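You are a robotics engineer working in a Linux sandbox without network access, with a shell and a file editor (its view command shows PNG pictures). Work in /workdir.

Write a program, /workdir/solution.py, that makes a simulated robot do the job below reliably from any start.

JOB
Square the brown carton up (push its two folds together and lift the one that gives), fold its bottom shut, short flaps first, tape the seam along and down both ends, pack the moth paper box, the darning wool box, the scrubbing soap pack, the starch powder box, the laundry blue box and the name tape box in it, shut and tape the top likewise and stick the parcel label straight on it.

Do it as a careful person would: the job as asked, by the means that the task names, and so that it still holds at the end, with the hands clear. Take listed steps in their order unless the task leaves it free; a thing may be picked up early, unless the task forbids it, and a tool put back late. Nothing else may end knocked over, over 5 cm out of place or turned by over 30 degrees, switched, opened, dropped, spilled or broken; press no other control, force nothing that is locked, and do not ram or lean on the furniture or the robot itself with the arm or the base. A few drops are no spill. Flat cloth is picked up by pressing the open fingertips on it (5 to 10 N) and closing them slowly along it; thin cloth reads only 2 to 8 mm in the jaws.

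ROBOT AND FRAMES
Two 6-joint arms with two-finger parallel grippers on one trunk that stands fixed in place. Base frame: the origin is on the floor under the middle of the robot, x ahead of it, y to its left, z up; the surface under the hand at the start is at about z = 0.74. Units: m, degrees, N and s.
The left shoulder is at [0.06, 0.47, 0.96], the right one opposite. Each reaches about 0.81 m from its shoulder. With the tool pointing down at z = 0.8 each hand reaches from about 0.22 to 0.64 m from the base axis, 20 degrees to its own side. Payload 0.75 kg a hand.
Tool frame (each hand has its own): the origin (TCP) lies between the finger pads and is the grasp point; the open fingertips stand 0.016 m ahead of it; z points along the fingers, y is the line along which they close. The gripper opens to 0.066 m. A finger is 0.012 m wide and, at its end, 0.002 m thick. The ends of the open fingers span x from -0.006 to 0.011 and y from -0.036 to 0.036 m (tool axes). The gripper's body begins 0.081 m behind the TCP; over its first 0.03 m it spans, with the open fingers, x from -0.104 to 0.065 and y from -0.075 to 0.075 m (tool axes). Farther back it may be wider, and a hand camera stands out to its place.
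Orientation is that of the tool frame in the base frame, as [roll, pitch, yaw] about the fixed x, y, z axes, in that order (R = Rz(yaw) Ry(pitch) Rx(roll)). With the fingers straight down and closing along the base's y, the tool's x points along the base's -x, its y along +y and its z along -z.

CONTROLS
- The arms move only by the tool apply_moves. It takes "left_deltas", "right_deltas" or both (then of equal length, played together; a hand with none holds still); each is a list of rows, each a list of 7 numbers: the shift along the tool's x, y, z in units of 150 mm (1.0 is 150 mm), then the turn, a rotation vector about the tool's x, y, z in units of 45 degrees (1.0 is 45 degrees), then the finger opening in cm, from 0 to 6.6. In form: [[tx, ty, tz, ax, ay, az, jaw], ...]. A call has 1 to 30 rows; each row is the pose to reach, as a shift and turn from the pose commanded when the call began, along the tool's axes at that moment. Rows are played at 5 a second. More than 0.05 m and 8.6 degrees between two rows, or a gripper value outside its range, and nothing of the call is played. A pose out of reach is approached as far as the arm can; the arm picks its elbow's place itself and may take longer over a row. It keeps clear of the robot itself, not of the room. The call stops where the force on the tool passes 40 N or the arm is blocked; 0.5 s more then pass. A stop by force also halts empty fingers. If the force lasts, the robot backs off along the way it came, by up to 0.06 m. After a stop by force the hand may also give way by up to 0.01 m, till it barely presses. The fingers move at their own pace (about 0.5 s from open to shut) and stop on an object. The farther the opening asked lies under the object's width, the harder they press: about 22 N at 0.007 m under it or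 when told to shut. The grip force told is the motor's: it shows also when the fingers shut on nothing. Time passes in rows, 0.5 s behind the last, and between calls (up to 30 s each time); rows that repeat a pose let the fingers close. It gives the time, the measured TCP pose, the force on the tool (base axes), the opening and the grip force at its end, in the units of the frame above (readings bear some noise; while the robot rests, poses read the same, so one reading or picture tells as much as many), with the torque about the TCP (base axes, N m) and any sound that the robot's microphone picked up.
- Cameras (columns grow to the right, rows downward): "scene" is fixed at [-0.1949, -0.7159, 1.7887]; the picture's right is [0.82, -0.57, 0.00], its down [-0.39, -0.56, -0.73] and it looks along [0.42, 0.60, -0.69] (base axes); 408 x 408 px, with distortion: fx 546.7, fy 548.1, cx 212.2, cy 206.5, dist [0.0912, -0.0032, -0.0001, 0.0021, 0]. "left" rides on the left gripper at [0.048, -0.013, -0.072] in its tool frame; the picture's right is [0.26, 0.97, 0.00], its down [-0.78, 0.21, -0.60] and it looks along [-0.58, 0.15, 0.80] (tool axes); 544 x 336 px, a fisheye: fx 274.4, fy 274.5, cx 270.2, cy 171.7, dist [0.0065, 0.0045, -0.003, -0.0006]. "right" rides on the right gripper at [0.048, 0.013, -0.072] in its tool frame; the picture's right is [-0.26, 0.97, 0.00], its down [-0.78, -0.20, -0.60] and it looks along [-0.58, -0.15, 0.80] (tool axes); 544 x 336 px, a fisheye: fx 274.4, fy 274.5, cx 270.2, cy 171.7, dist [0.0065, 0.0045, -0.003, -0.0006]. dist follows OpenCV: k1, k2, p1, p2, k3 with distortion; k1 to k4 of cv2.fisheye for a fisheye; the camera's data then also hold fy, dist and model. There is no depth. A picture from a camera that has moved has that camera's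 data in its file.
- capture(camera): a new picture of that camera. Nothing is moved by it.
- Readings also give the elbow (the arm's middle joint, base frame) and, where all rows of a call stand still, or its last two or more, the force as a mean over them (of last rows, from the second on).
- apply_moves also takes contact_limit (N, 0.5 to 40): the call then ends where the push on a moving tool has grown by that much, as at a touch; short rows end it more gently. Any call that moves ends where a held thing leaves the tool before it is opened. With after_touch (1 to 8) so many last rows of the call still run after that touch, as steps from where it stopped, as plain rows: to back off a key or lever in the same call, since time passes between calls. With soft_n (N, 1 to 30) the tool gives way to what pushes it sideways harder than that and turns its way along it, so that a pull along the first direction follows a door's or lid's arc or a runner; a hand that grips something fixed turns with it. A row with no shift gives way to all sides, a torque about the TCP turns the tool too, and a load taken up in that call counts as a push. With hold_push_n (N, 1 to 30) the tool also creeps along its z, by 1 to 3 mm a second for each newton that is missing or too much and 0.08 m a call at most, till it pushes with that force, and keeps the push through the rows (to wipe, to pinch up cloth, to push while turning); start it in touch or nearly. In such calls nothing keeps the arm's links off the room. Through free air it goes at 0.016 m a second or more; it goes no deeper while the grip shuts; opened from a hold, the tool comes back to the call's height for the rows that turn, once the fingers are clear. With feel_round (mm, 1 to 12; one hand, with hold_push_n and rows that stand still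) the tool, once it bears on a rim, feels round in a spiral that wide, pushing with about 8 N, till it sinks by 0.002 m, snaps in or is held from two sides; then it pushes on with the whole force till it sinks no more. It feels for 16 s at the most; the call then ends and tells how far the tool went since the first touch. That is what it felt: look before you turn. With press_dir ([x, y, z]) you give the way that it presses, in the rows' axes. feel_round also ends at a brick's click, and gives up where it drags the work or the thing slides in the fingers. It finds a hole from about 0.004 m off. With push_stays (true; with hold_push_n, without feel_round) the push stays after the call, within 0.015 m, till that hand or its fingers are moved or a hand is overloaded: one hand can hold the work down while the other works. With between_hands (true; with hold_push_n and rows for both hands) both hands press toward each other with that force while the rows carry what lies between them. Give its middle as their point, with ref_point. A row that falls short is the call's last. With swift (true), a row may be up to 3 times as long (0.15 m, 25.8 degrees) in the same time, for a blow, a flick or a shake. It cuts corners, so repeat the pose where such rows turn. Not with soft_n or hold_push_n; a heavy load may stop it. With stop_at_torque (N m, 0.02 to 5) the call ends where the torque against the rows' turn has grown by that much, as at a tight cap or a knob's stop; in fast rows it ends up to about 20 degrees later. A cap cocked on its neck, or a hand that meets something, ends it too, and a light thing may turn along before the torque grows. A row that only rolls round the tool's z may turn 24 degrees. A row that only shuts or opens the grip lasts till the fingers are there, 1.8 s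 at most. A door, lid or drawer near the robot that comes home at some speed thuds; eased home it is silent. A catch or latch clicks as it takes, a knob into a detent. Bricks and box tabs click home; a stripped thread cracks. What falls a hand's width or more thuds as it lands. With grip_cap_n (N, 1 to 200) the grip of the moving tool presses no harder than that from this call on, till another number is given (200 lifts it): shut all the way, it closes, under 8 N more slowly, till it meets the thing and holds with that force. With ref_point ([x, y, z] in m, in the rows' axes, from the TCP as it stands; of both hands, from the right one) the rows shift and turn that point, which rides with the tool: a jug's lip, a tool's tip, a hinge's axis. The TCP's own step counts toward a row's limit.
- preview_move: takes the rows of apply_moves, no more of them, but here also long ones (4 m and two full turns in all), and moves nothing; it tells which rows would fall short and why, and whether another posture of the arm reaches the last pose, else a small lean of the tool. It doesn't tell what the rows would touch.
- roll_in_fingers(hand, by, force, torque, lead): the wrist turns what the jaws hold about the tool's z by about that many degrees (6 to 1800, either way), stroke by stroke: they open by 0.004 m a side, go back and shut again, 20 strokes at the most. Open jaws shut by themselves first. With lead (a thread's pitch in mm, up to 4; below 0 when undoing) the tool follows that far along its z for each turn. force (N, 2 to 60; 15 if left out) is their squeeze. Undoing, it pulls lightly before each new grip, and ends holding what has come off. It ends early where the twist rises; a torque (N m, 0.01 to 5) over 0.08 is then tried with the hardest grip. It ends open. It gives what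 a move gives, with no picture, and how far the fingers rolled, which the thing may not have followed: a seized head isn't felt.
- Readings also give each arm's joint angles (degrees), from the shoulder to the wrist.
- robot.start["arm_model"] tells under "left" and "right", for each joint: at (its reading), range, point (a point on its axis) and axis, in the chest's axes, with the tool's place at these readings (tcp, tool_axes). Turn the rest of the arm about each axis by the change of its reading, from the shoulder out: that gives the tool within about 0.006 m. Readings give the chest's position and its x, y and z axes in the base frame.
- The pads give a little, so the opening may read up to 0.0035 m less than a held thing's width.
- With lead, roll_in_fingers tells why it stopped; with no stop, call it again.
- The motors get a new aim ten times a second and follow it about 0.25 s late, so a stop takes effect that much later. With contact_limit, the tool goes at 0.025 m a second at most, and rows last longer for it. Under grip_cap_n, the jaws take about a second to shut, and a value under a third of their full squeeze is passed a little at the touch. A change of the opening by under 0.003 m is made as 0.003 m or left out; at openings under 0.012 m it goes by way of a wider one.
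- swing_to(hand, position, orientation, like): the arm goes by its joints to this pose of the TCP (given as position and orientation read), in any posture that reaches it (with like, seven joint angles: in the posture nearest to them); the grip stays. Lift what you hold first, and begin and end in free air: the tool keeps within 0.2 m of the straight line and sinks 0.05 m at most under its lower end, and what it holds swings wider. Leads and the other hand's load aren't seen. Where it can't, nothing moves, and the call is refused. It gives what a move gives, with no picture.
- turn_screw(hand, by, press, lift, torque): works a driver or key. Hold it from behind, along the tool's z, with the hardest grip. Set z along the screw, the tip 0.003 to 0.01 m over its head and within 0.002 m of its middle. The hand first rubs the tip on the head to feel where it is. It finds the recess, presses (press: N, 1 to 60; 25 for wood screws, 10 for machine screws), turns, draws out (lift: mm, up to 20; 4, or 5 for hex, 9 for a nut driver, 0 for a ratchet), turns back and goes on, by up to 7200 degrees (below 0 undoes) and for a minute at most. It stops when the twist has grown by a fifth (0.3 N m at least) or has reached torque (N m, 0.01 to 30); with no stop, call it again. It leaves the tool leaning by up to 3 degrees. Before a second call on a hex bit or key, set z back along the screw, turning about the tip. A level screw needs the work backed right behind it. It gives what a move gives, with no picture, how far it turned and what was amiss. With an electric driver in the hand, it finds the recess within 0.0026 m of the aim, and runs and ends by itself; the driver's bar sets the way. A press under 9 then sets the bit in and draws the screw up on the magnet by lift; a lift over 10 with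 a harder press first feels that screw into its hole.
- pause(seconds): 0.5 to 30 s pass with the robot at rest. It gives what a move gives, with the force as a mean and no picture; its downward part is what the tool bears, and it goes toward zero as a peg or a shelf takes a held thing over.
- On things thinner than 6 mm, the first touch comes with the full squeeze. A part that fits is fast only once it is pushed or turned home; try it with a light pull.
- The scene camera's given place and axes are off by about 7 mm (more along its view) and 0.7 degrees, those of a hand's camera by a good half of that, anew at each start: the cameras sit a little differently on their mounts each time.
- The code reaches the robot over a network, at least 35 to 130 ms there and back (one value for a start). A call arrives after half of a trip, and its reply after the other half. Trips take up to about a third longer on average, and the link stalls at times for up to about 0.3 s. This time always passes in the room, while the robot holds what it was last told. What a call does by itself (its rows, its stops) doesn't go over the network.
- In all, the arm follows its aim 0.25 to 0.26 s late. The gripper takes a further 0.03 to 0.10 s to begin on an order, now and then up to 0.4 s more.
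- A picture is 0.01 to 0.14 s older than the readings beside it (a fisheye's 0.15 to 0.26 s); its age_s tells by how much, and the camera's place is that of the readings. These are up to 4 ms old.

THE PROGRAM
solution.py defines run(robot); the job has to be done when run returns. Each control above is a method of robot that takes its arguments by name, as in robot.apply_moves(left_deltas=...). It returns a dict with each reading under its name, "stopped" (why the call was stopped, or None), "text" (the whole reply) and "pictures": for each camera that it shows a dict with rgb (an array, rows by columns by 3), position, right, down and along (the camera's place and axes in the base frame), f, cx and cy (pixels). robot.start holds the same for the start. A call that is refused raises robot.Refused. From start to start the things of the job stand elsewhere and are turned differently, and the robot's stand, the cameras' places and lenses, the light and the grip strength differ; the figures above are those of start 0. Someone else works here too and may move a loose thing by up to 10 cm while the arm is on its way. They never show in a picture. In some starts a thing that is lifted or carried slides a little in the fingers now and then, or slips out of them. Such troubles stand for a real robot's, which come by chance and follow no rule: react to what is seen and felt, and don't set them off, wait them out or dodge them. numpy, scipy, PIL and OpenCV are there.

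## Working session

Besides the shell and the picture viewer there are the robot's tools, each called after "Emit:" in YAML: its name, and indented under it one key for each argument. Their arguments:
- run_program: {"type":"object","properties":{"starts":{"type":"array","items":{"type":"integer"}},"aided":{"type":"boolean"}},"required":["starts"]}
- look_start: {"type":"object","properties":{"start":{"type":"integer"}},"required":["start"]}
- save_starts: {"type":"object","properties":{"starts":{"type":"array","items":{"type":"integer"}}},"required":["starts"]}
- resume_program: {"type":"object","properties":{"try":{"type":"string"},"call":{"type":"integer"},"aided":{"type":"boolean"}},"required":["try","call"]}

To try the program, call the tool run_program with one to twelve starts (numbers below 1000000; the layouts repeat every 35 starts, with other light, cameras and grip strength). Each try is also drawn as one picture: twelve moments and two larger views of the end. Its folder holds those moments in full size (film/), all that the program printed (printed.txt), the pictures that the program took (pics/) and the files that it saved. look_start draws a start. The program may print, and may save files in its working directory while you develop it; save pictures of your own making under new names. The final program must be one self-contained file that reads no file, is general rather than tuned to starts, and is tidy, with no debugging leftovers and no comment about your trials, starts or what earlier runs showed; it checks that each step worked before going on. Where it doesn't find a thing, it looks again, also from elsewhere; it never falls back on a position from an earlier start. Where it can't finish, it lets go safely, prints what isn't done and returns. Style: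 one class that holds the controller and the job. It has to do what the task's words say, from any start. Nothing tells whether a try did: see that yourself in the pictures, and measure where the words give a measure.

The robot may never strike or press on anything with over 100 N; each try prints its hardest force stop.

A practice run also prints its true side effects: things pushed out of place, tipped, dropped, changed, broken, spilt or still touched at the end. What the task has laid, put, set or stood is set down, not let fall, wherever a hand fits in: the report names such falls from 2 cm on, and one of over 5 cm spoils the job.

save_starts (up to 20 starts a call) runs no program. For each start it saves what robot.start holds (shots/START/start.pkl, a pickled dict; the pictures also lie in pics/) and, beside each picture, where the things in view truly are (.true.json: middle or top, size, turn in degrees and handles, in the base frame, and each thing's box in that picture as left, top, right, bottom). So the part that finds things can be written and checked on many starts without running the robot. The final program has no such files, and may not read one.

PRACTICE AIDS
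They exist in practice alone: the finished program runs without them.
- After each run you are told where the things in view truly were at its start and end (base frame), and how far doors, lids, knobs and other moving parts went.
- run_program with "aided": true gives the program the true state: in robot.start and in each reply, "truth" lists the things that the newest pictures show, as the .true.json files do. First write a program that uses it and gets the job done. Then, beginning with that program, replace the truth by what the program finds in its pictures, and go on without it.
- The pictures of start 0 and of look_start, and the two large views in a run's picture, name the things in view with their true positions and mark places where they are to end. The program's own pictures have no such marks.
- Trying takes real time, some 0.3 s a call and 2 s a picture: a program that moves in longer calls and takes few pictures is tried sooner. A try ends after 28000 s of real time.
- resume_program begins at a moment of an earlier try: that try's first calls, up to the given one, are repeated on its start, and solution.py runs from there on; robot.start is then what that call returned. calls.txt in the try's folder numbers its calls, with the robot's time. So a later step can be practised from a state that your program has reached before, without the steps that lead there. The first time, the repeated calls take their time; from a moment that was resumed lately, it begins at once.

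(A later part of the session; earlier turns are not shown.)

```bash
cd /workdir; cat src/50_sight.py src/60_job.py
```

```text
    # ------------------------------------------------------------ seeing

    def capture(self, hand):
        picture = self.call("capture", camera=hand)["pictures"][hand]
        return place(view_of(hand, self.reading(hand), picture), self.arm[hand].fault)

    def viewpoints(self, hand, target, distance, slants, turns, rolls):
        """Joint angles from which a hand's camera sees the target above the fingers."""
        eye, mount = self.cameras[hand]
        home = heading(SHOULDER[hand] - target)
        for slant, turned, roll in itertools.product(slants, turns, rolls):
            look = rz(home + turned) @ ry(slant) @ axes(-UP, X) @ rz(roll)
            R = look @ rx(-10) @ mount.T
            easy, q = posture(hand, [aim(target - distance * look[:, 2], R, eye)])
            if easy > 0.6 and q[4] > 0 and self.room(hand, q)[1:].min() > 0.03:
                yield q

    def view_from(self, hand, q):
        self.arm[hand].jaw = 6.6
        self.travel(**{hand: q})
        return self.capture(hand)

    def look(self, hand, target, distance=0.38, slants=(15, 30, 45), turns=(0, -25, 25), rolls=range(0, 360, 45)):
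        """A view of the target from the posture that is nearest."""
        options = (list(self.viewpoints(hand, target, distance, slants, turns, rolls))
                   or list(self.viewpoints(hand, target, distance + 0.06, (10, 30, 50), (0, -40, 40), range(0, 360, 45))))
        if not options:
            raise Failed(f"the {hand} camera has no view of {np.round(target, 2)}")
        return self.view_from(hand, min(options, key=lambda q: sweep(q - self.arm[hand].q)))

    def tour(self, hand, target, count=7):
        """Views of the target from postures that differ as much as they can."""
        options = list(self.viewpoints(hand, target, 0.37, (5, 25, 42), (-70, -35, 0, 35, 70), range(0, 360, 30)))
        chosen = [self.arm[hand].q]
        for _ in range(count):
            chosen.append(max(options, key=lambda q: min(np.linalg.norm((q - other) * JOINT_SWEEP) for other in chosen)))
        chosen, views = chosen[1:], []
        while chosen:
            chosen.sort(key=lambda q: sweep(q - self.arm[hand].q))
            views.append(self.view_from(hand, chosen.pop(0)))
        return views

    def calibrate(self):
        """Find the flat carton, and from many views of it how far each arm is from its readings."""
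        flat = resting(carton_plates(LYING, self.carton.wall, self.carton.flaps))
        for attempt in range(3):
            views = [self.look(hand, vec(0.44, y, TABLE), 0.42, (10 + 10 * attempt, 30), (0,))
                     for hand, y in zip(HANDS, (0.15, -0.05))]
            cells = largest(chart(views, "carton") > 0.4)
            if len(cells) < 1500:
                continue
            for hand in HANDS:
                self.withdraw(OTHER[hand])
                views += self.tour(hand, cells.mean(axis=0))
            sheet = cv2.morphologyEx(np.uint8(grown(chart(views, "carton") > 0.5, 3)), cv2.MORPH_OPEN,
                                     cv2.getStructuringElement(cv2.MORPH_ELLIPSE, (31, 31)))  # without the tape roll
            middle, size, angle = cv2.minAreaRect(np.float32(largest(sheet > 0)[:, :2]))
            yaw = wrap(angle + 90 * (size[0] > size[1]), 180) - 90

            def shape(x):
                for view in views:
                    place(view, x[3:].reshape(2, 12)[HANDS.index(view.hand)])
                return set_down(flat, *x[:3])

            _, x = fit(views, "carton", shape, [vec(*middle, yaw, *np.zeros(24))], vec(0.03, 0.03, 10, *FAULT_SPREAD, *FAULT_SPREAD))
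            if sum(agreement([view], "carton", shape(x)) < 0.9 for view in views) <= 2 + attempt:
                for hand, fault in zip(HANDS, x[3:].reshape(2, 12)):
                    self.arm[hand].fault, self.arm[hand].q = fault, self.arm[hand].q + fault[:6]
                    self.arm[hand].p, self.arm[hand].R = forward(hand, self.arm[hand].q)
                self.expect(pose=x[:3])
                return views
        raise Failed("the flat carton was not found")

    def survey(self):
        """Find the things, the board, the free part of the table and a place on it to work at."""
        views = self.calibrate()
        for hand, x, y in (("right", 0.42, -0.5), ("right", 0.55, -0.35), ("left", 0.42, 0.55), ("left", 0.55, 0.35)):
            views.append(self.look(hand, vec(x, y, TABLE), 0.42, (10, 25), (0,)))
        carton = under(self.blocks["carton"])
        self.free = chart(views, "table") > 0.3
        middle = np.abs(MAP[0, :, 1]) < 0.5
        edge = MAP[np.argmax((self.free & ~carton)[:, middle].sum(axis=1) > 0.6 * (~carton)[:, middle].sum(axis=1)), 0, 0]
        self.free = shrunk(grown(self.free | carton, 5), 5) & (MAP[..., 0] > edge)
        self.free &= cv2.erode(np.uint8(hulls(self.free)), np.ones((1, 13), np.uint8)) > 0
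        self.bench = vec(max(0.38, edge + 0.07), 0.015, -86)
        white = (chart(views, "white") > 0.3) & ~self.free & (MAP[..., 0] > 0.6)
        board = largest(cv2.morphologyEx(np.uint8(grown(white, 3)), cv2.MORPH_OPEN, np.ones((3, 50), np.uint8)) > 0)
        if len(board):
            foot = board[board[:, 0] < board[:, 0].min() + 0.03]
            low, high = foot.min(axis=0), foot.max(axis=0)
            self.blocks["board"] = Block(vec(low[0] + 0.15, (low[1] + high[1]) / 2), 0, (0.3, high[1] - low[1]), BOARD_TOP)
        for name in (GUN, LABEL, *ITEMS):
            if not any(self.accept(name, recognise(group, name)) for group in (views, *([view] for view in views[::-1]))):
                self.seek(name)
        self.blocks["table"] = self.blocks["table"]._replace(top=TABLE)
        self.gun_home = self.gun_place = self.blocks[GUN]
        self.free |= hulls(self.free) & np.any([under(self.blocks[name], 0.03) for name in (GUN, *ITEMS)], axis=0)

    def accept(self, name, block):
        """Note where a thing was seen, unless that is off the table or it was mistaken for a part of another."""
        if block is None or not on_map(hulls(self.free), block.centre[None])[0] or name != GUN and any(
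                self.blocks[other].distances(block.centre[None])[0] < -0.02 for other in (GUN, "board", "carton") if other in self.blocks):
            return False
        self.blocks[name] = block
        if name == LABEL:
            self.blocks["feeder"] = block._replace(centre=block.centre + 0.0256 * rz(block.yaw)[:, 0], size=(0.118, 0.12))
        return True

    def search(self, name):
        """Views in which a thing may show: first of where it was, then of all the table."""
        known = self.blocks.get(name)
        near = known.centre if known else vec(0.45, 0.4 if name in ITEMS else -0.4, TABLE)
        others = [vec(x, y, TABLE) for x in (0.38, 0.58) for y in (-0.55, -0.33, -0.11, 0.11, 0.33, 0.55)]
        for index, target in enumerate([near, near] + sorted(others, key=lambda other: np.linalg.norm(other - near))):
            yield self.look(HANDS[int(target[1] < 0)], target, rolls=range(index % 2 * 90, 360, 180))

    def spot(self, name):
        """Whether a thing is found on the table; what seems to lie behind the carton's walls is inside them."""
        walls = self.blocks["carton"]._replace(size=(LONG, SHORT), top=min(self.blocks["carton"].top, TABLE + HEIGHT))
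        for view in self.search(name):
            block = recognise([view], name, self.blocks.get(name))
            if block and walls.distances(np.linspace(view.origin, block.centre, 40)).min() > 0 and self.accept(name, block):
                return True
        return False

    def seek(self, name):
        if not self.spot(name):
            raise Failed(f"the {name} was not found")

    def seek_gun(self):
        """Find the gun; gives None if it lies on its plate, else the free end and the direction of its handle."""
        for view in self.search(GUN):
            if self.accept(GUN, recognise([view], GUN, self.blocks[GUN])):
                return None
            handle, views = find_handle([view]), []
            for turned in (-50, 50, 0):
                if handle and handle[0][1] < 0.15:
                    views.append(self.look("right", handle[0] + 0.08 * handle[1], 0.36, (20, 35), (turned, turned / 2)))
                    handle = find_handle(views)
            if views and self.accept(GUN, recognise(views, GUN)):
                return None
            if views and handle:
                self.blocks[GUN] = Block(handle[0] + 0.15 * handle[1], heading(handle[1]), GUN_SIZE[:2], handle[0][2] + 0.08)
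                return handle
        raise Failed("the tape gun was not found")

    def see_seat(self):
        """How far the held gun has swung and slid in the fingers, as the left camera sees it."""
        p, R = self.pose("right")
        for turned in (12, 30):
            view = self.look("left", p + R @ in_fingers(ZERO, ZERO), 0.33, (45, 60), (turned,))
            score, seat = fit([view], "gun", lambda seat: [p + in_fingers(corners, seat) @ R.T for corners in GUN_SHAPE],
                              [vec(0, 0.005, 0), vec(8, 0.025, 0), vec(-10, 0, 0), vec(0, 0.05, 0)], vec(8, 0.015, 0.005), 0.85)
            if score > 0.7:
                return seat - (0, np.clip(seat[1], -0.01, 0.01), 0)
        return ZERO

    def expect(self, **state):
        """Note the state of the carton."""
        carton = self.carton
        vars(carton).update(state)
        corners = resting(carton_plates(carton.attitude, carton.wall, carton.flaps)).reshape(-1, 3)
        self.blocks["carton"] = Block(vec(*carton.pose[:2], TABLE), carton.pose[2], 2 * np.abs(corners[:, :2]).max(axis=0),
                                      TABLE + corners[:, 2].max())

    def see_carton(self, walls=(), attitudes=()):
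        """Measure the carton's place and the angles of its walls and of the flaps that are up; gives the views.

        If it is not as expected, these other wall angles and attitudes are tried."""
        carton = self.carton
        guesses = [carton.flaps] + [carton.seen] * bool(np.abs(carton.flaps - carton.seen).max() > 15)
        for attempt in range(3):
            middle = vec(*carton.pose[:2], (TABLE + self.blocks["carton"].top) / 2)
            views = [self.look(hand, middle, 0.4 + 0.02 * attempt, (25, 40), ((0, -25, 25), (-40,), (40,))[attempt])
                     for hand in HANDS]
            poses = [carton.pose] + [(*spot, carton.pose[2] + turned) for turned in (0, -35, 35, 80)
                                     for spot in spots(views, "carton", middle[2] - TABLE, len(views))]
            starts = [(*pose, wall) for pose in poses for wall in (carton.wall, *walls)]
            for attitude in (carton.attitude, *attitudes):
                score, pose, wall, flaps = max((measure_carton(views, attitude, starts, flaps) for flaps in guesses),
                                               key=lambda option: option[0])
                if score > 0.8:
                    self.expect(pose=pose, attitude=attitude, wall=wall, flaps=flaps, seen=flaps.copy())
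                    return views
        raise Failed("the carton is not as it should be")

    # ------------------------------------------------------------ taking and putting down

    def obstacles(self, *ignored):
        return [block for name, block in self.blocks.items() if name not in ignored]

    def attempt(self, step, *arguments):
        """Do a step; after a mishap clear the hands. Tells whether it worked."""
        try:
            step(*arguments)
            return True
        except Failed as trouble:
            print(f"Mishap: {trouble}.")
            if step != self.let_go:
                self.insist(self.let_go)
            return False

    def insist(self, step, *arguments, tries=5):
        if not any(self.attempt(step, *arguments) for _ in range(tries - 1)):
            step(*arguments)

    def let_go(self):
        """Stop pressing, lift the hands and put back what they hold; what they have lost is looked for below them."""
        for hand, arm in self.arm.items():
            self.rest(hand)
            if arm.thing and self.width(hand) < 0.012:
                self.blocks[arm.thing] = self.blocks[arm.thing]._replace(centre=vec(*arm.p[:2], TABLE))
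            if not arm.thing or self.width(hand) < 0.012:
                self.hold(hand)
        for hand, arm in self.arm.items():
            if arm.p[2] < TABLE + 0.25:
                self.shift(hand, 0.08 * UP - 0.03 * arm.R[:, 2] * (1, 1, 0), step=0.015)
        for arm in self.arm.values():
            if arm.thing:
                arm.put_back()

    def hold(self, hand, thing=None, points=NOTHING, put_back=None, load=None):
        """Note what a hand holds: its points in the tool frame, how to put it back, and its weight with its middle."""
        vars(self.arm[hand]).update(thing=thing, held=points, put_back=put_back, load=load)

    def confirm(self, name, hand):
        """Measure a thing from where the hand is; it has to be about where it was planned for."""
        before = self.blocks[name]
        if not self.accept(name, recognise([self.capture(hand)], name, before)):
            self.seek(name)
        block = self.blocks[name]
        if np.linalg.norm(block.centre - before.centre) > 0.025 or abs(wrap(block.yaw - before.yaw)) > 12 or block.size != before.size:
            raise Failed(f"the {name} has moved")
        return block

    def take(self, name, hand, grip, width, force):
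        self.withdraw(OTHER[hand])
        self.travel(**{hand: [point._replace(jaw=6.6) for point in way_in(grip, self.blocks[name].pose)]})
        _, above, there = way_in(grip, self.confirm(name, hand).pose)
        self.go(hand, above)
        self.settle(hand)
        if self.go(hand, there, step=0.005, contact_limit=12):
            raise Failed(f"the fingers met something beside the {name}")
        self.settle(hand)
        self.grip(hand, 0, 8, grip_cap_n=force)
        if abs(self.width(hand) - width) > 0.006:
            self.grip(hand, grip.jaw)
            raise Failed(f"the {name} was not gripped")

    def release(self, hand, jaw):
        self.hold(hand)
        self.grip(hand, jaw)

    def lower(self, hand, point):
        """Set down what a hand holds, at this waypoint or where it meets something before it."""
        self.go(hand, point._replace(jaw=None), step=0.005, contact_limit=7)

    def take_item(self, name, hand, grip):
        self.take(name, hand, grip, self.blocks[name].size[1], 10)
        block = self.blocks[name]
        corners = resting(cuboid((*block.size, block.top - TABLE)))
        self.hold(hand, name, (corners - grip.p) @ grip.R, partial(self.put_item, name, hand, grip, block))
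        self.shift(hand, 0.1 * UP, step=0.02)
        self.check_hold(hand)

    def put_item(self, name, hand, grip, block):
        high, _, there = path = way_in(grip._replace(jaw=0), block.pose)
        self.travel(**{hand: path})
        self.go(hand, [path[1], raised(there, 0.012)])
        self.check_hold(hand)
        self.settle(hand)
        self.lower(hand, raised(there, -0.002))
        self.release(hand, grip.jaw)
        self.blocks[name] = block
        self.go(hand, [raised(there, 0.035, grip.jaw), raised(high, 0, grip.jaw)])

    def take_gun(self):
        self.take(GUN, "right", GUN_GRIP, HANDLE_SIZE[1] + 0.001, 200)
        outline = vec((0.2, 0, 0), (0.2, -0.04, 0), (0.1, 0.07, 0), (0.1, -0.045, 0), (-0.1, 0, 0)) @ GUN_IN_TOOL.T
        self.hold("right", GUN, outline, self.put_gun, (3.5, 0.085 * GUN_IN_TOOL[:, 0]))
        if not self.shift("right", 0.05 * UP, step=0.006):
            self.shift("right", 0.16 * UP, step=0.012)
        self.check_hold("right")

    def put_gun(self):
        path = gun_way_down(self.gun_place.pose)
        self.travel(right=path)
        self.go("right", path[1])
        self.check_hold("right")
        self.settle("right")
        self.go("right", path[2:], step=0.01)
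        self.release("right", GUN_GRIP.jaw)
        self.blocks[GUN] = self.gun_place
        self.shift("right", 0.12 * UP)

    def carry_gun(self):
        self.take_gun()
        self.put_gun()

    def right_gun(self, end, along, over):
        """Lift the fallen gun by the end of its handle till it hangs, and lay it down on this or its other side."""
        blocks = self.obstacles(GUN)
        easy, lean, flip = max((merit("right", gun_way_up(end, along, lean, flip)[:3], blocks) - abs(lean) / 100, lean, flip)
                               for lean in range(-45, 46, 15) for flip in (0, 180))
        if easy < -0.9:
            raise Failed("the tape gun is out of reach")
        up, down = gun_way_up(end, along, lean, flip), partial(gun_way_over, flip + 180 * over)
        place = self.plan_gun_place(down)
        self.withdraw("left")
        self.travel(right=up[:3])
        self.go("right", up[1])
        self.settle("right")
        self.go("right", up[2], step=0.005, contact_limit=10)
        self.grip("right", 0, 8, grip_cap_n=200)
        if not 0.014 < self.width("right") < 0.04:
            self.grip("right", 6)
            raise Failed("the handle of the tape gun was not gripped")
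        self.hold("right", GUN, cuboid((0.08, 0.12, 0.18), 0.19 * UP), partial(self.lay_gun, down(place.pose), place), (3.5, 0.1 * UP))
        self.go("right", up[3:], step=0.012)
        self.arm["right"].put_back()

    def lay_gun(self, path, place):
        """Lay the hanging gun down; if it comes down on its edge, it is rolled so that it tips over."""
        self.travel(right=path)
        self.go("right", path[1:-1], step=0.012)
        self.check_hold("right")
        rolled = [turn(rz(place.yaw) @ X, roll * (self.width("right") > 0.026)) @ path[-1].R for roll in (35, -35)]
        R = max(rolled, key=lambda R: ease("right", self.arm["right"].q, [path[-2], path[-2]._replace(R=R)]))
        self.go("right", Aim(R=R))
        self.lower("right", path[-1]._replace(R=R))
        self.release("right", 6)
        self.blocks[GUN] = place
        self.shift("right", -0.1 * R[:, 2], step=0.015)

    def stow_gun(self):
        """Bring the gun to its place, wherever and however it lies."""
        for _ in range(9):
            handle = self.seek_gun()
            gun, place = self.blocks[GUN], self.gun_place
            if handle:
                self.attempt(self.right_gun, *handle, True)
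            elif np.linalg.norm(gun.centre - place.centre) < 0.028 and abs(wrap(gun.yaw - place.yaw)) < 14:
                return
            elif merit("right", way_in(GUN_GRIP, gun.pose), self.obstacles(GUN)) > -0.5:
                self.attempt(self.carry_gun)
            else:
                end = set_down([GUN_SHAPE[0][:4].mean(axis=0)], *gun.pose)[0]
                self.attempt(self.right_gun, end, rz(gun.yaw) @ X, False)
        raise Failed("the tape gun does not stay in its place")

    # ------------------------------------------------------------ making room

    def in_the_way(self, block):
        """Whether a block stands where the carton or the hands at it will pass, or before an item that is hard to reach."""
        carton, bench = self.carton, self.bench
        places = [Block(bench, bench[2], (0.36, 0.34), TABLE), Block(bench, bench[2], (0.54, 0.12), TABLE)]
        if carton.attitude == LYING and carton.wall < 45:
            middle, yaw = vec(*carton.pose[:2], 0), self.squaring_yaw()
            if yaw != carton.pose[2]:
                places += [Block(middle, between, (0.5, 0.29), TABLE) for between in np.linspace(carton.pose[2], yaw, 4)]
            squared = vec(*(middle - 0.02 * rz(yaw)[:, 0])[:2], yaw)
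            hands = np.interp(block.top - TABLE, (0.038, 0.058), (0.52, 0.65)), 0.09
            places += [Block(middle - 0.025 * rz(yaw)[:, 1] + slid, yaw, hands, TABLE) for slid in (ZERO, self.squaring_slide(yaw))]
            places += [Block(pose, pose[2], (0.29, 0.3), TABLE) for pose in np.linspace(squared, bench, 5)]
        for far in (self.blocks[name] for name in self.stranded if self.blocks[name].size != block.size):
            inward = unit((SHOULDER["left"] - far.centre) * (1, 1, 0))
            places.append(Block(far.centre + 0.09 * inward, heading(inward), (0.18, 0.12), TABLE))
        return any(block.gap(place) < 0 for place in places)

    def elbow_room(self, block, ignored):
        """How far a block stands from all things; 0 if it is not on the free table."""
        points = block.footprint()
        if on_map(self.free, points).mean() < 0.9:
            return 0
        return min(other.distances(points).min() for other in self.obstacles("table", ignored))

    def packing_choice(self, name, block):
        """The merit, hand and grip with which an item is best taken to be packed."""
        blocks = self.obstacles(name, "carton") + [Block(self.bench, self.bench[2], (0.27, 0.29), TABLE + 0.19)]
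        grips = [(hand, packing_grip(hand, name, block, flip)) for hand in HANDS for flip in (0, 180)]
        return max(((merit(hand, way_in(grip, block.pose), blocks), hand, grip) for hand, grip in grips),
                   key=lambda option: option[0])

    def plan_move(self, name):
        """A hand, a grip and a place for an item from which it is easy to pack; None if there are none."""
        block, blocks = self.blocks[name], self.obstacles(name)
        grips = [(merit(hand, way_in(grip, block.pose), blocks) - abs(lean) / 200 + 5 * offset, hand, grip)
                 for hand in HANDS for lean in range(-48, 65, 8) for offset in (0, -0.022) for flip in (0, 180)
                 for grip in [item_grip(block, lean, offset, flip)]]
        grips = [option[1:] for option in sorted(grips, key=lambda option: -option[0])[:4] if option[0] > 0]
        places = [vec(x, y, TABLE) for x in np.arange(0.3, 0.67, 0.03) for y in np.arange(-0.66, 0.7, 0.03)]
        places.sort(key=lambda place: np.linalg.norm(place - vec(0.45, np.copysign(0.42, place[1]), TABLE)) + (place[1] < 0))
        for margin, (hand, grip), place in itertools.product((0.05, 0.03), grips, places):
            for turned in (0, -30, 30, -60, 60, 90, -90) if np.linalg.norm(place - SHOULDER[hand]) < 0.7 else ():
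                there = block._replace(centre=place, yaw=heading(place - SHOULDER[hand]) + turned - heading(-grip.R[:, 0]))
                if (self.elbow_room(there, name) > margin and not self.in_the_way(there)
                        and merit(hand, way_in(grip, there.pose), blocks) > 0.7 and self.packing_choice(name, there)[0] > 0.8):
                    return hand, grip, there
        return None

    def plan_rake(self, name):
        """A hand and how it pulls an item toward its shoulder; None if there is no way to."""
        block, blocks = self.blocks[name], self.obstacles(name)
        for hook, pull, hand, face in itertools.product((1, 0), (0.09, 0.06, 0.035), HANDS, (0, 90, 180, 270)):
            out, away = rz(block.yaw + face) @ X, (block.centre - SHOULDER[hand]) * (1, 1, 0)
            lane = [block._replace(centre=block.centre - share * pull * out) for share in (0.5, 1)]
            if (out @ unit(away) > 0.5 and np.linalg.norm(away - pull * out) > 0.52
                    and all(part.gap(other) > 0 for part in lane for other in self.obstacles(name, "table"))):
                for lean in range(20, 51, 6) if hook else (40, 46):
                    if merit(hand, rake_way(block, hand, face, lean, hook, pull), blocks) > 0.2:
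                        return hand, face, lean, hook, pull
        return None

    def rake(self, name, hand, *how):
        self.withdraw(OTHER[hand])
        self.look(hand, self.blocks[name].centre, 0.32)
        block = self.confirm(name, hand)
        path = rake_way(block, hand, *how)
        self.travel(**{hand: path})
        self.go(hand, path[1])
        self.settle(hand)
        on_top = self.go(hand, path[2], step=0.005, contact_limit=8) or not how[2]
        self.go(hand, Aim(push=-7 * UP * bool(on_top)))
        self.go(hand, Aim(self.arm[hand].p + path[3].p - path[2].p, path[3].R), step=0.006)
        self.go(hand, path[4]._replace(push=ZERO))
        self.blocks[name] = block._replace(centre=block.centre - how[3] * rz(block.yaw + how[0]) @ X)
        self.seek(name)

    def ready(self, name):
        block = self.blocks[name]
        return not self.in_the_way(block) and self.packing_choice(name, block)[0] > 0.4

    def improve(self, name):
        """Move an item to a better place, or pull it nearer; tells whether there was a way to."""
        plan = self.plan_move(name)
        if plan:
            self.take_item(name, *plan[:2])
            self.put_item(name, *plan)
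            return True
        plan = self.plan_rake(name)
        if plan:
            self.rake(name, *plan)
        return bool(plan)

    def plan_gun_place(self, way_down=gun_way_down):
        """A place that this way down leads to: near the gun's home, but away from other things and the table's edges."""
        home, blocks = self.gun_home, self.obstacles(GUN)
        inland = 0.005 * cv2.distanceTransform(np.uint8(hulls(self.free)), cv2.DIST_L2, 3)
        options = []
        for x, y, yaw in (home.pose, *itertools.product(np.arange(0.3, 0.72, 0.03), np.arange(-0.75, 0, 0.03), range(-135, 136, 15))):
            there = home._replace(centre=vec(x, y, TABLE), yaw=yaw)
            gap = self.elbow_room(there, GUN)
            if gap > 0.008:
                options.append((np.linalg.norm(there.centre - home.centre) + abs(yaw - home.yaw) / 600 - 10 * min(0.03, gap)
                                - 4 * min(0.18, on_map(inland, there.centre[None])[0]), there))
        for _, there in sorted(options, key=lambda option: option[0]):
            if (way_down is not gun_way_down or not self.in_the_way(there)) and all(
                    merit("right", way(there.pose), blocks) > 0.5 for way in {gun_way_down, way_down}):
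                return there
        raise Failed("there is no room for the tape gun")

    def make_room(self):
        """Move aside what is in the carton's way, and bring near what could not be packed from where it is."""
        if self.in_the_way(self.gun_place):
            self.gun_place = self.plan_gun_place()
        if self.in_the_way(self.blocks[GUN]):
            self.stow_gun()
        for _ in range(18):
            names = sorted((name for name in ITEMS if name in self.blocks and not self.ready(name)),
                           key=lambda name: np.linalg.norm(self.blocks[name].centre - SHOULDER["left"]))
            self.stranded &= set(names)
            if not any(map(self.improve, names)):
                far = {name for name in names if self.packing_choice(name, self.blocks[name])[0] < 0}
                if far <= self.stranded:
                    return
                self.stranded |= far
```

```bash
cd /workdir; cat src/62_square.py src/64_seal.py
```

```text
    # ------------------------------------------------------------ squaring and turning the carton

    def at_carton(self, path, hand="left"):
        x, y, yaw = self.carton.pose
        return placed(path, x, y, yaw + 180 * HANDS.index(hand))

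    def squaring_yaw(self):
        """The direction in which the flat carton has to lie for both hands to reach its folds."""
        yaw = self.carton.pose[2]
        return yaw if -110 < yaw < -68 else np.clip(yaw, -98, -80)

    def twist_flat(self):
        """Turn the flat carton where it lies, by pushing its folds at opposite corners."""
        (x, y, start), goal = self.carton.pose, self.squaring_yaw()
        heights = np.full(2, TABLE)

        def stage(yaw, gap, up):
            reach = rz(yaw) @ vec(-(LONG + SHORT) / 2 - gap, np.copysign(0.1, start - goal), 0)
            return fold_aims(yaw, vec(x, y, heights[0] + up) + reach, vec(x, y, heights[1] + up) - reach, (-10, -10))

        self.travel(*pair([stage(start, 0.015, 0.1), stage(start, 0.015, 0), stage(goal, 0, 0)]))
        self.move(*stage(start, 0.015, 0.02))
        self.settle(*HANDS)
        for index, hand in enumerate(HANDS):
            self.touch(hand, -0.035 * UP)
            heights[index] = self.point(hand, TIP_EDGE)[2]
        self.move(*stage(start, 0.015, 0.003))
        self.settle(*HANDS)
        self.move(*pair(stage(yaw, 0, 0.003) for yaw in np.linspace(start, goal, 6)), step=0.006)
        self.move(*pair([stage(goal, 0.012, 0.01), stage(goal, 0.012, 0.1)]))
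        self.expect(pose=vec(x, y, goal))

    def left_fold(self):
        x, y, yaw = self.carton.pose
        return vec(x, y, TABLE) - (LONG + SHORT * cosd(self.carton.wall)) / 2 * rz(yaw)[:, 0]

    def squaring_slide(self, yaw):
        """How the carton is slid toward the work place while it is first raised."""
        along = rz(yaw)[:, 0]
        slide = vec(*(self.bench - self.carton.pose)[:2], 0) + SHORT * cosd(self.carton.wall) / 2 * along
        return slide + max(0, 0.08 - slide @ along) * along

    def plant(self):
        """Set the left fingertips on the table below them; gives their place."""
        self.settle(*HANDS)
        self.touch("left", -0.035 * UP)
        place = self.point("left", TIP_EDGE)
        self.go("left", Aim(push=-3 * UP))
        return place

    def span(self):
        return np.linalg.norm(self.point("left", TIP_EDGE) - self.point("right", TIP_EDGE))

    def prise(self, height):
        """Push the folds of the flat carton together and lift the right one, so that it stays a little open."""
        start, yaw = self.carton.wall, self.carton.pose[2]
        along, far, _ = rz(yaw).T
        fold, fingers = self.left_fold() - 0.03 * far, partial(fold_aims, yaw)

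        def rise(angle):
            return SHORT * (along * cosd(angle) + UP * sind(angle))

        left, right = fold - 0.008 * along, fold + (LONG + 0.01) * along + rise(start - 2)
        self.travel(*pair(fingers(left + up * UP, right + up * UP) for up in (0.1, 0.02)))
        self.move(*fingers(left + 0.02 * UP, right + 0.025 * UP))
        left = self.plant()
        if start < 6:
            self.touch("right", -0.05 * UP)
            right[2] = self.point("right", TIP_EDGE)[2] + height
            self.shift("right", 0.008 * UP)
        self.go("right", [fingers(left, right - k * along)[1] for k in (0, 0.005)], step=0.004)
        self.settle("right")
        self.go("right", fingers(left, right - 0.022 * along, push=3 * along)[1], step=0.004)
        right[:2] = self.point("right", TIP_EDGE)[:2]
        stopped = self.move(Aim(push=13 * along - 3 * UP), fingers(left, right, push=(22 if start < 12 else 5) * along)[1])
        span, slide = self.span(), ZERO

        def stage(angle, force, leans=(0, 0), share=0.0, up=0.006):
            tip, offset = right - 0.005 * along + rise(max(angle, start)) - rise(start), share * slide
            return fingers(left + up * UP + offset, tip + offset, leans, force * unit(tip - left))

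        def swing(*stages):
            return self.move(*pair(stage(*values) for values in stages), step=0.008, swivel=3)

        for leans in ((0, 0), (-10, -10), (8, -10), (8, 8), (-10, 8), (0, 0)) if start < 12 else ():
            stopped = stopped or swing((start + 12, 22, leans, 0, 0.005))
            if span - self.span() > 0.002:
                break
        stopped = stopped or swing((24, 12), (35, 7, (0, 0), 0, 0.008))
        held = not stopped and all(np.linalg.norm(arm.p - self.pose(hand)[0]) < 0.015 for hand, arm in self.arm.items())
        if held and (start > 12 or span - self.span() > 0.008):
            slide = self.squaring_slide(yaw)
            swing((55, 4, (8, -8), 0.5, 0.012), (72, 3, (18, -12), 1, 0.012), (88, 3, (25, -12), 1, 0.012))
            self.call("pause", seconds=2)
            swing((70, 2, (18, -12), 1, 0.012), (50, 2, (8, -8), 1, 0.01), (32, 1, (0, -4), 1, 0.008))
            self.expect(pose=self.carton.pose + (*(slide - 0.01 * along)[:2], 0), wall=max(start, 22))
            swing((self.carton.wall - 8, 0, (0, 0), 1))
        self.move(*([Aim(self.arm[hand].p + SIDE[hand] * 0.015 * along + up * UP, push=ZERO) for up in (0.005, 0.12)] for hand in HANDS))

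    def overbend(self, seconds):
        """Raise the right fold till the carton leans to the left, and hold it there so that the creases set."""
        start, yaw = self.carton.wall, self.carton.pose[2]
        along, fold = rz(yaw)[:, 0], self.left_fold()

        def fork(angles, force=1.0):
            return placed([fork_aim(angle, force) for angle in angles], *fold[:2], yaw)

        stop = fold_aims(yaw, fold - 0.01 * along, ZERO, (27, 0))[0]
        first = fork([start], 0)[0]
        beside = first._replace(p=first.p + 0.045 * along + 0.003 * UP)
        self.travel([raised(stop, 0.1), stop], [raised(beside, 0.08), beside, *fork([93, 137])])
        self.move(raised(stop, 0.02), beside)
        fold = self.plant()
        if self.go("right", fork(np.linspace(start, 93, 8)), step=0.008):
            raise Failed("the carton does not give")
        self.go("left", [Aim(self.arm["left"].p - back * along + up * UP, push=ZERO) for back, up in ((0.03, 0.02), (0.12, 0.16))])
        if self.now["right_wrist_force"][2] < 3:
            raise Failed("the carton slid away")
        self.go("right", fork(np.linspace(93, 137, 8)), step=0.01)
        self.call("pause", seconds=seconds)
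        self.go("right", fork(range(130, 89, -8), 0.2), step=0.012)
        self.shift("right", 0.03 * along + 0.06 * UP, 5.0, ZERO)
        self.expect(pose=vec(*(fold + (LONG / 2 + CARD) * along)[:2], yaw), wall=90)

    def square(self):
        heights, seconds = itertools.cycle((0.002, 0.004, 0.0, 0.006, 0.001, 0.003)), 6
        for _ in range(9):
            self.see_carton(walls=(2, 20, 45, 70, 90))
            if self.carton.wall > 84:
                return
            if self.carton.wall > 12 and self.left_fold()[1] < self.bench[1] + LONG / 2 + 0.04:
                self.overbend(seconds)
                seconds = min(30, 2 * seconds)
                continue
            self.make_room()
            if self.carton.wall < 6 and self.squaring_yaw() != self.carton.pose[2]:
                self.twist_flat()
            else:
                self.prise(next(heights))
        raise Failed("the carton does not stay square")

    def handle(self, attitude, roll, hold):
        """Squeeze the carton between the hands, turn it to an attitude and set it down at the work place."""
        carton = self.carton
        start, first = carton.pose.copy(), carton.attitude
        start[2] = self.bench[2] + wrap(start[2] - self.bench[2], 180)

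        def stage(share, up=0.0, gap=0.0, force=0.0):
            now = first + share * (attitude - first)
            height = up - carton_plates(now, 90, carton.flaps)[..., 2].min()
            return [placed(squeeze_aim(hand, now, roll, hold, height, gap, force), *(start + share * (self.bench - start)))
                    for hand in HANDS]

        lift = 0.015 if attitude != first else 0.005
        carrying = [stage(share, lift, 0, 13) for share in np.linspace(0, 1, 10)]
        self.travel(*pair([stage(0, 0.08, 0.04), stage(0, 0, 0.02), *carrying]))
        self.move(*stage(0, 0, 0.02))
        self.settle(*HANDS)
        self.move(*pair([stage(0), stage(0, force=13)]), step=0.008)
        self.move(*pair(carrying), step=0.015)
        self.move(*stage(1, force=13), step=0.005)
        self.move(*pair([stage(1), stage(1, 0, 0.03)]), step=0.01)
        self.move(*stage(1, 0.1, 0.05))
        self.expect(pose=self.bench.copy(), attitude=attitude, wall=90)

    def centre_carton(self):
        """See the carton, and bring it back to the work place if it has strayed; gives the views."""
        for _ in range(4):
            views = self.see_carton()
            off, attitude = self.carton.pose - self.bench, self.carton.attitude
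            if np.linalg.norm(off[:2]) < 0.025 and off[0] < 0.018 and abs(wrap(off[2], 180)) < 8:
                return views
            if abs(wrap(off[2], 180)) > 45:
                self.swivel(LONG, 0.06, wrap(self.carton.pose[2], 180))
            else:
                self.handle(attitude, *((90, ZERO) if attitude == INVERTED else (-90, 0.028 * Y)))
        raise Failed("the carton does not stay at the work place")

    def turn_to(self, goal):
        """Tip the carton over, in quarter turns about its length, till it has this attitude."""
        possible = ()
        for _ in range(7):
            self.see_carton((55,), possible)
            now = self.carton.attitude
            if now == goal:
                return
            if goal == INVERTED and self.carton.wall < 84:
                self.square()
            possible = now, now + np.clip(goal - now, -90, 90)
            self.attempt(self.handle, possible[1], *((-90, vec(0, 0.03, 0.05)) if possible[1] == UPRIGHT else (90, 0.05 * UP)))
        raise Failed("the carton does not turn over")

    def swivel(self, span, lever, start):
        """Turn the carton where it stands, between two fingertips on walls `span` apart, till these face the hands."""
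        def stage(azimuth, gap=0.0, up=0.0):
            distance = span / 2 + 0.0055 + gap + 0.008 * cosd(azimuth)
            return placed(couple_aims(azimuth, distance, lever, self.rim() - 0.03 + up), *self.carton.pose[:2], 0)

        path = [stage(start, 0.02, 0.06), stage(start, 0.02), *map(stage, np.linspace(start, 92, 10)),
                stage(92, 0.02), stage(92, 0.03, 0.06)]
        self.travel(*pair(path))
        self.move(*path[1])
        self.settle(*HANDS)
        self.move(*pair(path[2:-2]), step=0.012)
        self.move(*pair(path[-2:]))
        self.expect(pose=vec(*self.carton.pose[:2], self.bench[2] if span == LONG else 0))

    def spin(self):
        """Turn the carton end for end."""
        self.swivel(SHORT, 0.09, wrap(self.carton.pose[2] + 90, 180))
        self.swivel(LONG, 0.06, 0)

    # ------------------------------------------------------------ flaps and tape

    def rim(self):
        """The height above the table of the long flaps' creases at the end that is up."""
        return HEIGHT + (FLAP if self.carton.attitude == INVERTED else CARD / 2)

    def upper_flaps(self):
        return self.carton.flaps[int(self.carton.attitude == UPRIGHT)]

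    def flap(self, hand, long):
        """Which of the flaps that are up a hand works on."""
        left = hand == "left"
        return 2 * (left != (self.carton.attitude == UPRIGHT)) if long else 1 + 2 * left

    def bend(self, long, ways, goals, seconds):
        """Bend a flap with each hand that has a goal, hold it so that the crease sets, and let it spring back."""
        flaps = self.upper_flaps()
        ways = {hand: self.at_carton(ways(flaps[self.flap(hand, long)], goal), hand) for hand, goal in goals.items()}
        self.travel(**{hand: there for hand, (there, _) in ways.items()})
        stopped = self.move(**{hand: there[1] for hand, (there, _) in ways.items()})
        self.settle(*ways)
        if stopped or self.move(**{hand: there[2:] for hand, (there, _) in ways.items()}, step=0.012):
            raise Failed("a flap does not give")
        self.call("pause", seconds=seconds)
        self.move(**{hand: back for hand, (_, back) in ways.items()}, step=0.015)
        for hand, goal in goals.items():
            flaps[self.flap(hand, long)] = 0.635 * (goal - 6) if goal > 0 else 0.47 * goal
        self.expect()

    def flare(self):
        """Bend the long flaps outward, so that the hand fits in between them."""
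        def at(angle, force=0.0, gap=0.0):
            return long_flap_aim(self.rim(), angle, -1, force, gap)

        def ways(start, goal):
            return ([raised(at(start, gap=0.015), 0.06), at(start, gap=0.015),
                     *(at(angle, 6 * (angle != start)) for angle in np.linspace(start, goal, 7))],
                    [*map(at, np.linspace(goal + 10, -10, 6)), raised(at(-10), 0.06)])

        self.bend(True, ways, dict.fromkeys(HANDS, -56), 1)

    def fold_short_flaps(self):
        """In the packed carton the flaps go only as far down as the items let them."""
        def at(angle, radius=0.06, force=0.0):
            return short_flap_aim(self.rim() - CARD, angle, radius, force)

        def ways(start, goal):
            return ([raised(at(start - 25, 0.07), 0.06), at(start - 25, 0.07),
                     *(at(angle, force=4.5 * (angle > start)) for angle in np.linspace(start, goal, 11))],
                    [*map(at, np.linspace(goal - 15, 0.5 * goal, 5)), at(20, 0.13)])

        self.bend(False, ways, dict(zip(HANDS, (148, 104 if self.carton.attitude == UPRIGHT else 148))), 22)

    def fold_long_flaps(self, hands=HANDS):
        def at(angle, force=0.0, gap=0.0):
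            return long_flap_aim(self.rim(), angle, 1, force, gap, -52 - self.carton.pose[2])

        def ways(start, goal):
            angles = np.minimum(goal, np.linspace(start, goal if start < 35 else 4 * goal - 3 * start, 11))  # a folded flap leads
            return ([raised(at(start, gap=0.018), 0.06), at(start, gap=0.018), *(at(angle, 6 * (angle > start)) for angle in angles)],
                    [*map(at, range(80, 29, -10)), raised(at(30), 0.06)])

        self.bend(True, ways, dict.fromkeys(hands, 90), 12)
        self.upper_flaps()[SHORT_FLAPS] = 88

    def fold_over(self):
        """The right hand holds its short flap down, and the left one folds a long flap over it."""
        start = self.upper_flaps()[self.flap("right", False)]
        path = [holding_aim(self.rim() - CARD, angle, 4 * (angle > start)) for angle in (start - 25, start, 80, 96)]
        path = self.at_carton([raised(path[0], 0.06), *path], "right")
        self.travel(right=path)
        self.go("right", path[1])
        self.settle("right")
        self.go("right", path[2:], step=0.008)
        self.fold_long_flaps(["left"])
        self.go("right", [Aim(path[-1].p - 0.09 * path[-1].R[:, 2], push=ZERO), raised(path[0], 0.03)])

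    def pin(self):
        """Press both long flaps shut with the left hand's open fingers, near the left end."""
        def at(up, force=0.0):
            return aim(vec(-0.07, 0, self.rim() + CARD / 2 + up), leaning(45), TIP, 6.6, -force * UP)

        self.travel(left=self.at_carton([at(0.085), at(0)]))
        self.settle("left")
        self.go("left", self.at_carton([at(0), at(0, 22)]), step=0.008)
        self.upper_flaps()[LONG_FLAPS] = 90
        self.expect()

    def tape_end(self):
        """Roll tape up the right end and along the seam to past its middle, and cut it by lifting the gun."""
        seat, across = ZERO, 0

        def at(x, z, slope=105, push=ZERO):
            return self.at_carton(roller_aim(vec(x, across, self.rim() + CARD / 2 + z), slope, seat, push))

        def over():
            return [at(0.135, 0.002), at(0.135, 0.028, 100), at(0.107, 0.028, 95), at(0.107, 0.016, 95),
                    *(at(x, 0.008, slope, -7 * UP) for x, slope in ((0.107, 95), (0.045, 95), (-0.022, 98)))]

        self.gun_place = self.plan_gun_place()
        self.take_gun()
        self.travel(right=[at(0.17, 0.06), at(0.15, -0.032), at(0.09, -0.032), *over()])
        seat = self.see_seat()
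        if seat[1] > 0.03:
            raise Failed("the tape gun has slid in the fingers")
        self.pin()
        for across, depth in ((0.001, 0.042), (0.009, 0.05), (-0.009, 0.05), (0.02, 0.055), (0.001, 0.06)):
            self.go("right", at(0.155, -0.032))
            self.settle("right")
            self.heard = []
            self.go("right", [at(0.135 - depth, -0.032), at(0.135 - depth, 0.002)], step=0.005)  # the gun gives in the fingers
            if "rip" in " ".join(self.heard):
                break
            self.go("right", at(0.155, 0.002))
        else:
            raise Failed("the tape does not take")
        self.go("right", over(), step=0.006)
        self.go("right", at(-0.02, 0.17, 110), step=0.012)
        self.go("right", at(0.2, 0.17, 110))
        self.shift("left", 0.1 * UP, push=ZERO)
        self.put_gun()

    def taped(self, hand):
        """Whether tape shows down the end of the carton on this hand's side and along that half of the seam."""
        top, pose = self.rim() + CARD / 2, self.carton.pose + (0, 0, 180 * (hand == "left"))
        wall = [(LONG / 2 + CARD, 0, top - down) for down in np.linspace(0.01, 0.035, 6)]
        seam = [(x, 0, top) for x in np.linspace(-0.005, 0.11, 16)]
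        covered = [np.zeros((2, len(line)), bool) for line in (wall, seam)]
        for turned in (10, 35) if self.upper_flaps()[LONG_FLAPS].min() > 75 else ():
            view = self.look(hand, set_down([vec(0.08, 0, top)], *pose)[0], 0.3, (45, 55), (SIDE[hand] * turned,))
            for line, found in zip((wall, seam), covered):
                saturation, seen = shows(view, "saturation", set_down([np.add(line, y * Y) for y in (-0.009, 0.009, -0.055, 0.055)], *pose))
                if seen[2:].any():
                    found |= seen[:2] & (saturation[:2] > np.median(saturation[2:][seen[2:]]) + 0.1)
            if min(found.mean() for found in covered) > 0.85:
                return True
        return False

    def tape(self):
        """Tape the seam with two strips that overlap in its middle, each from one end of the carton."""
        for _ in range(12):
            self.stow_gun()
            self.fold_flaps()
            if not self.taped("right"):
                self.attempt(self.tape_end)
            elif not self.taped("left"):
                self.spin()
            else:
                self.upper_flaps()[:] = 90
                return
        raise Failed("the tape is not all there")

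    def spread_flaps(self):
        """Leave the carton at the work place with its long flaps leaning outward; gives the last views."""
        for _ in range(4):
            views = self.centre_carton()
            if self.upper_flaps()[LONG_FLAPS].max() < -12:
                return views
            self.flare()
        raise Failed("the long flaps do not stay apart")

    def fold_flaps(self):
        """Fold the flaps that are up, the short ones first."""
        for _ in range(7):
            self.centre_carton()
            short, long = self.upper_flaps()[SHORT_FLAPS], self.upper_flaps()[LONG_FLAPS]
            if short.min() < 40:
                self.flare() if long.max() > -12 else self.fold_short_flaps()
            elif long.min() > 35:
                return
            elif self.carton.attitude == UPRIGHT and long.max() < 35:
                self.fold_over()
            else:
                self.fold_long_flaps()
        raise Failed("the flaps do not stay folded")
```

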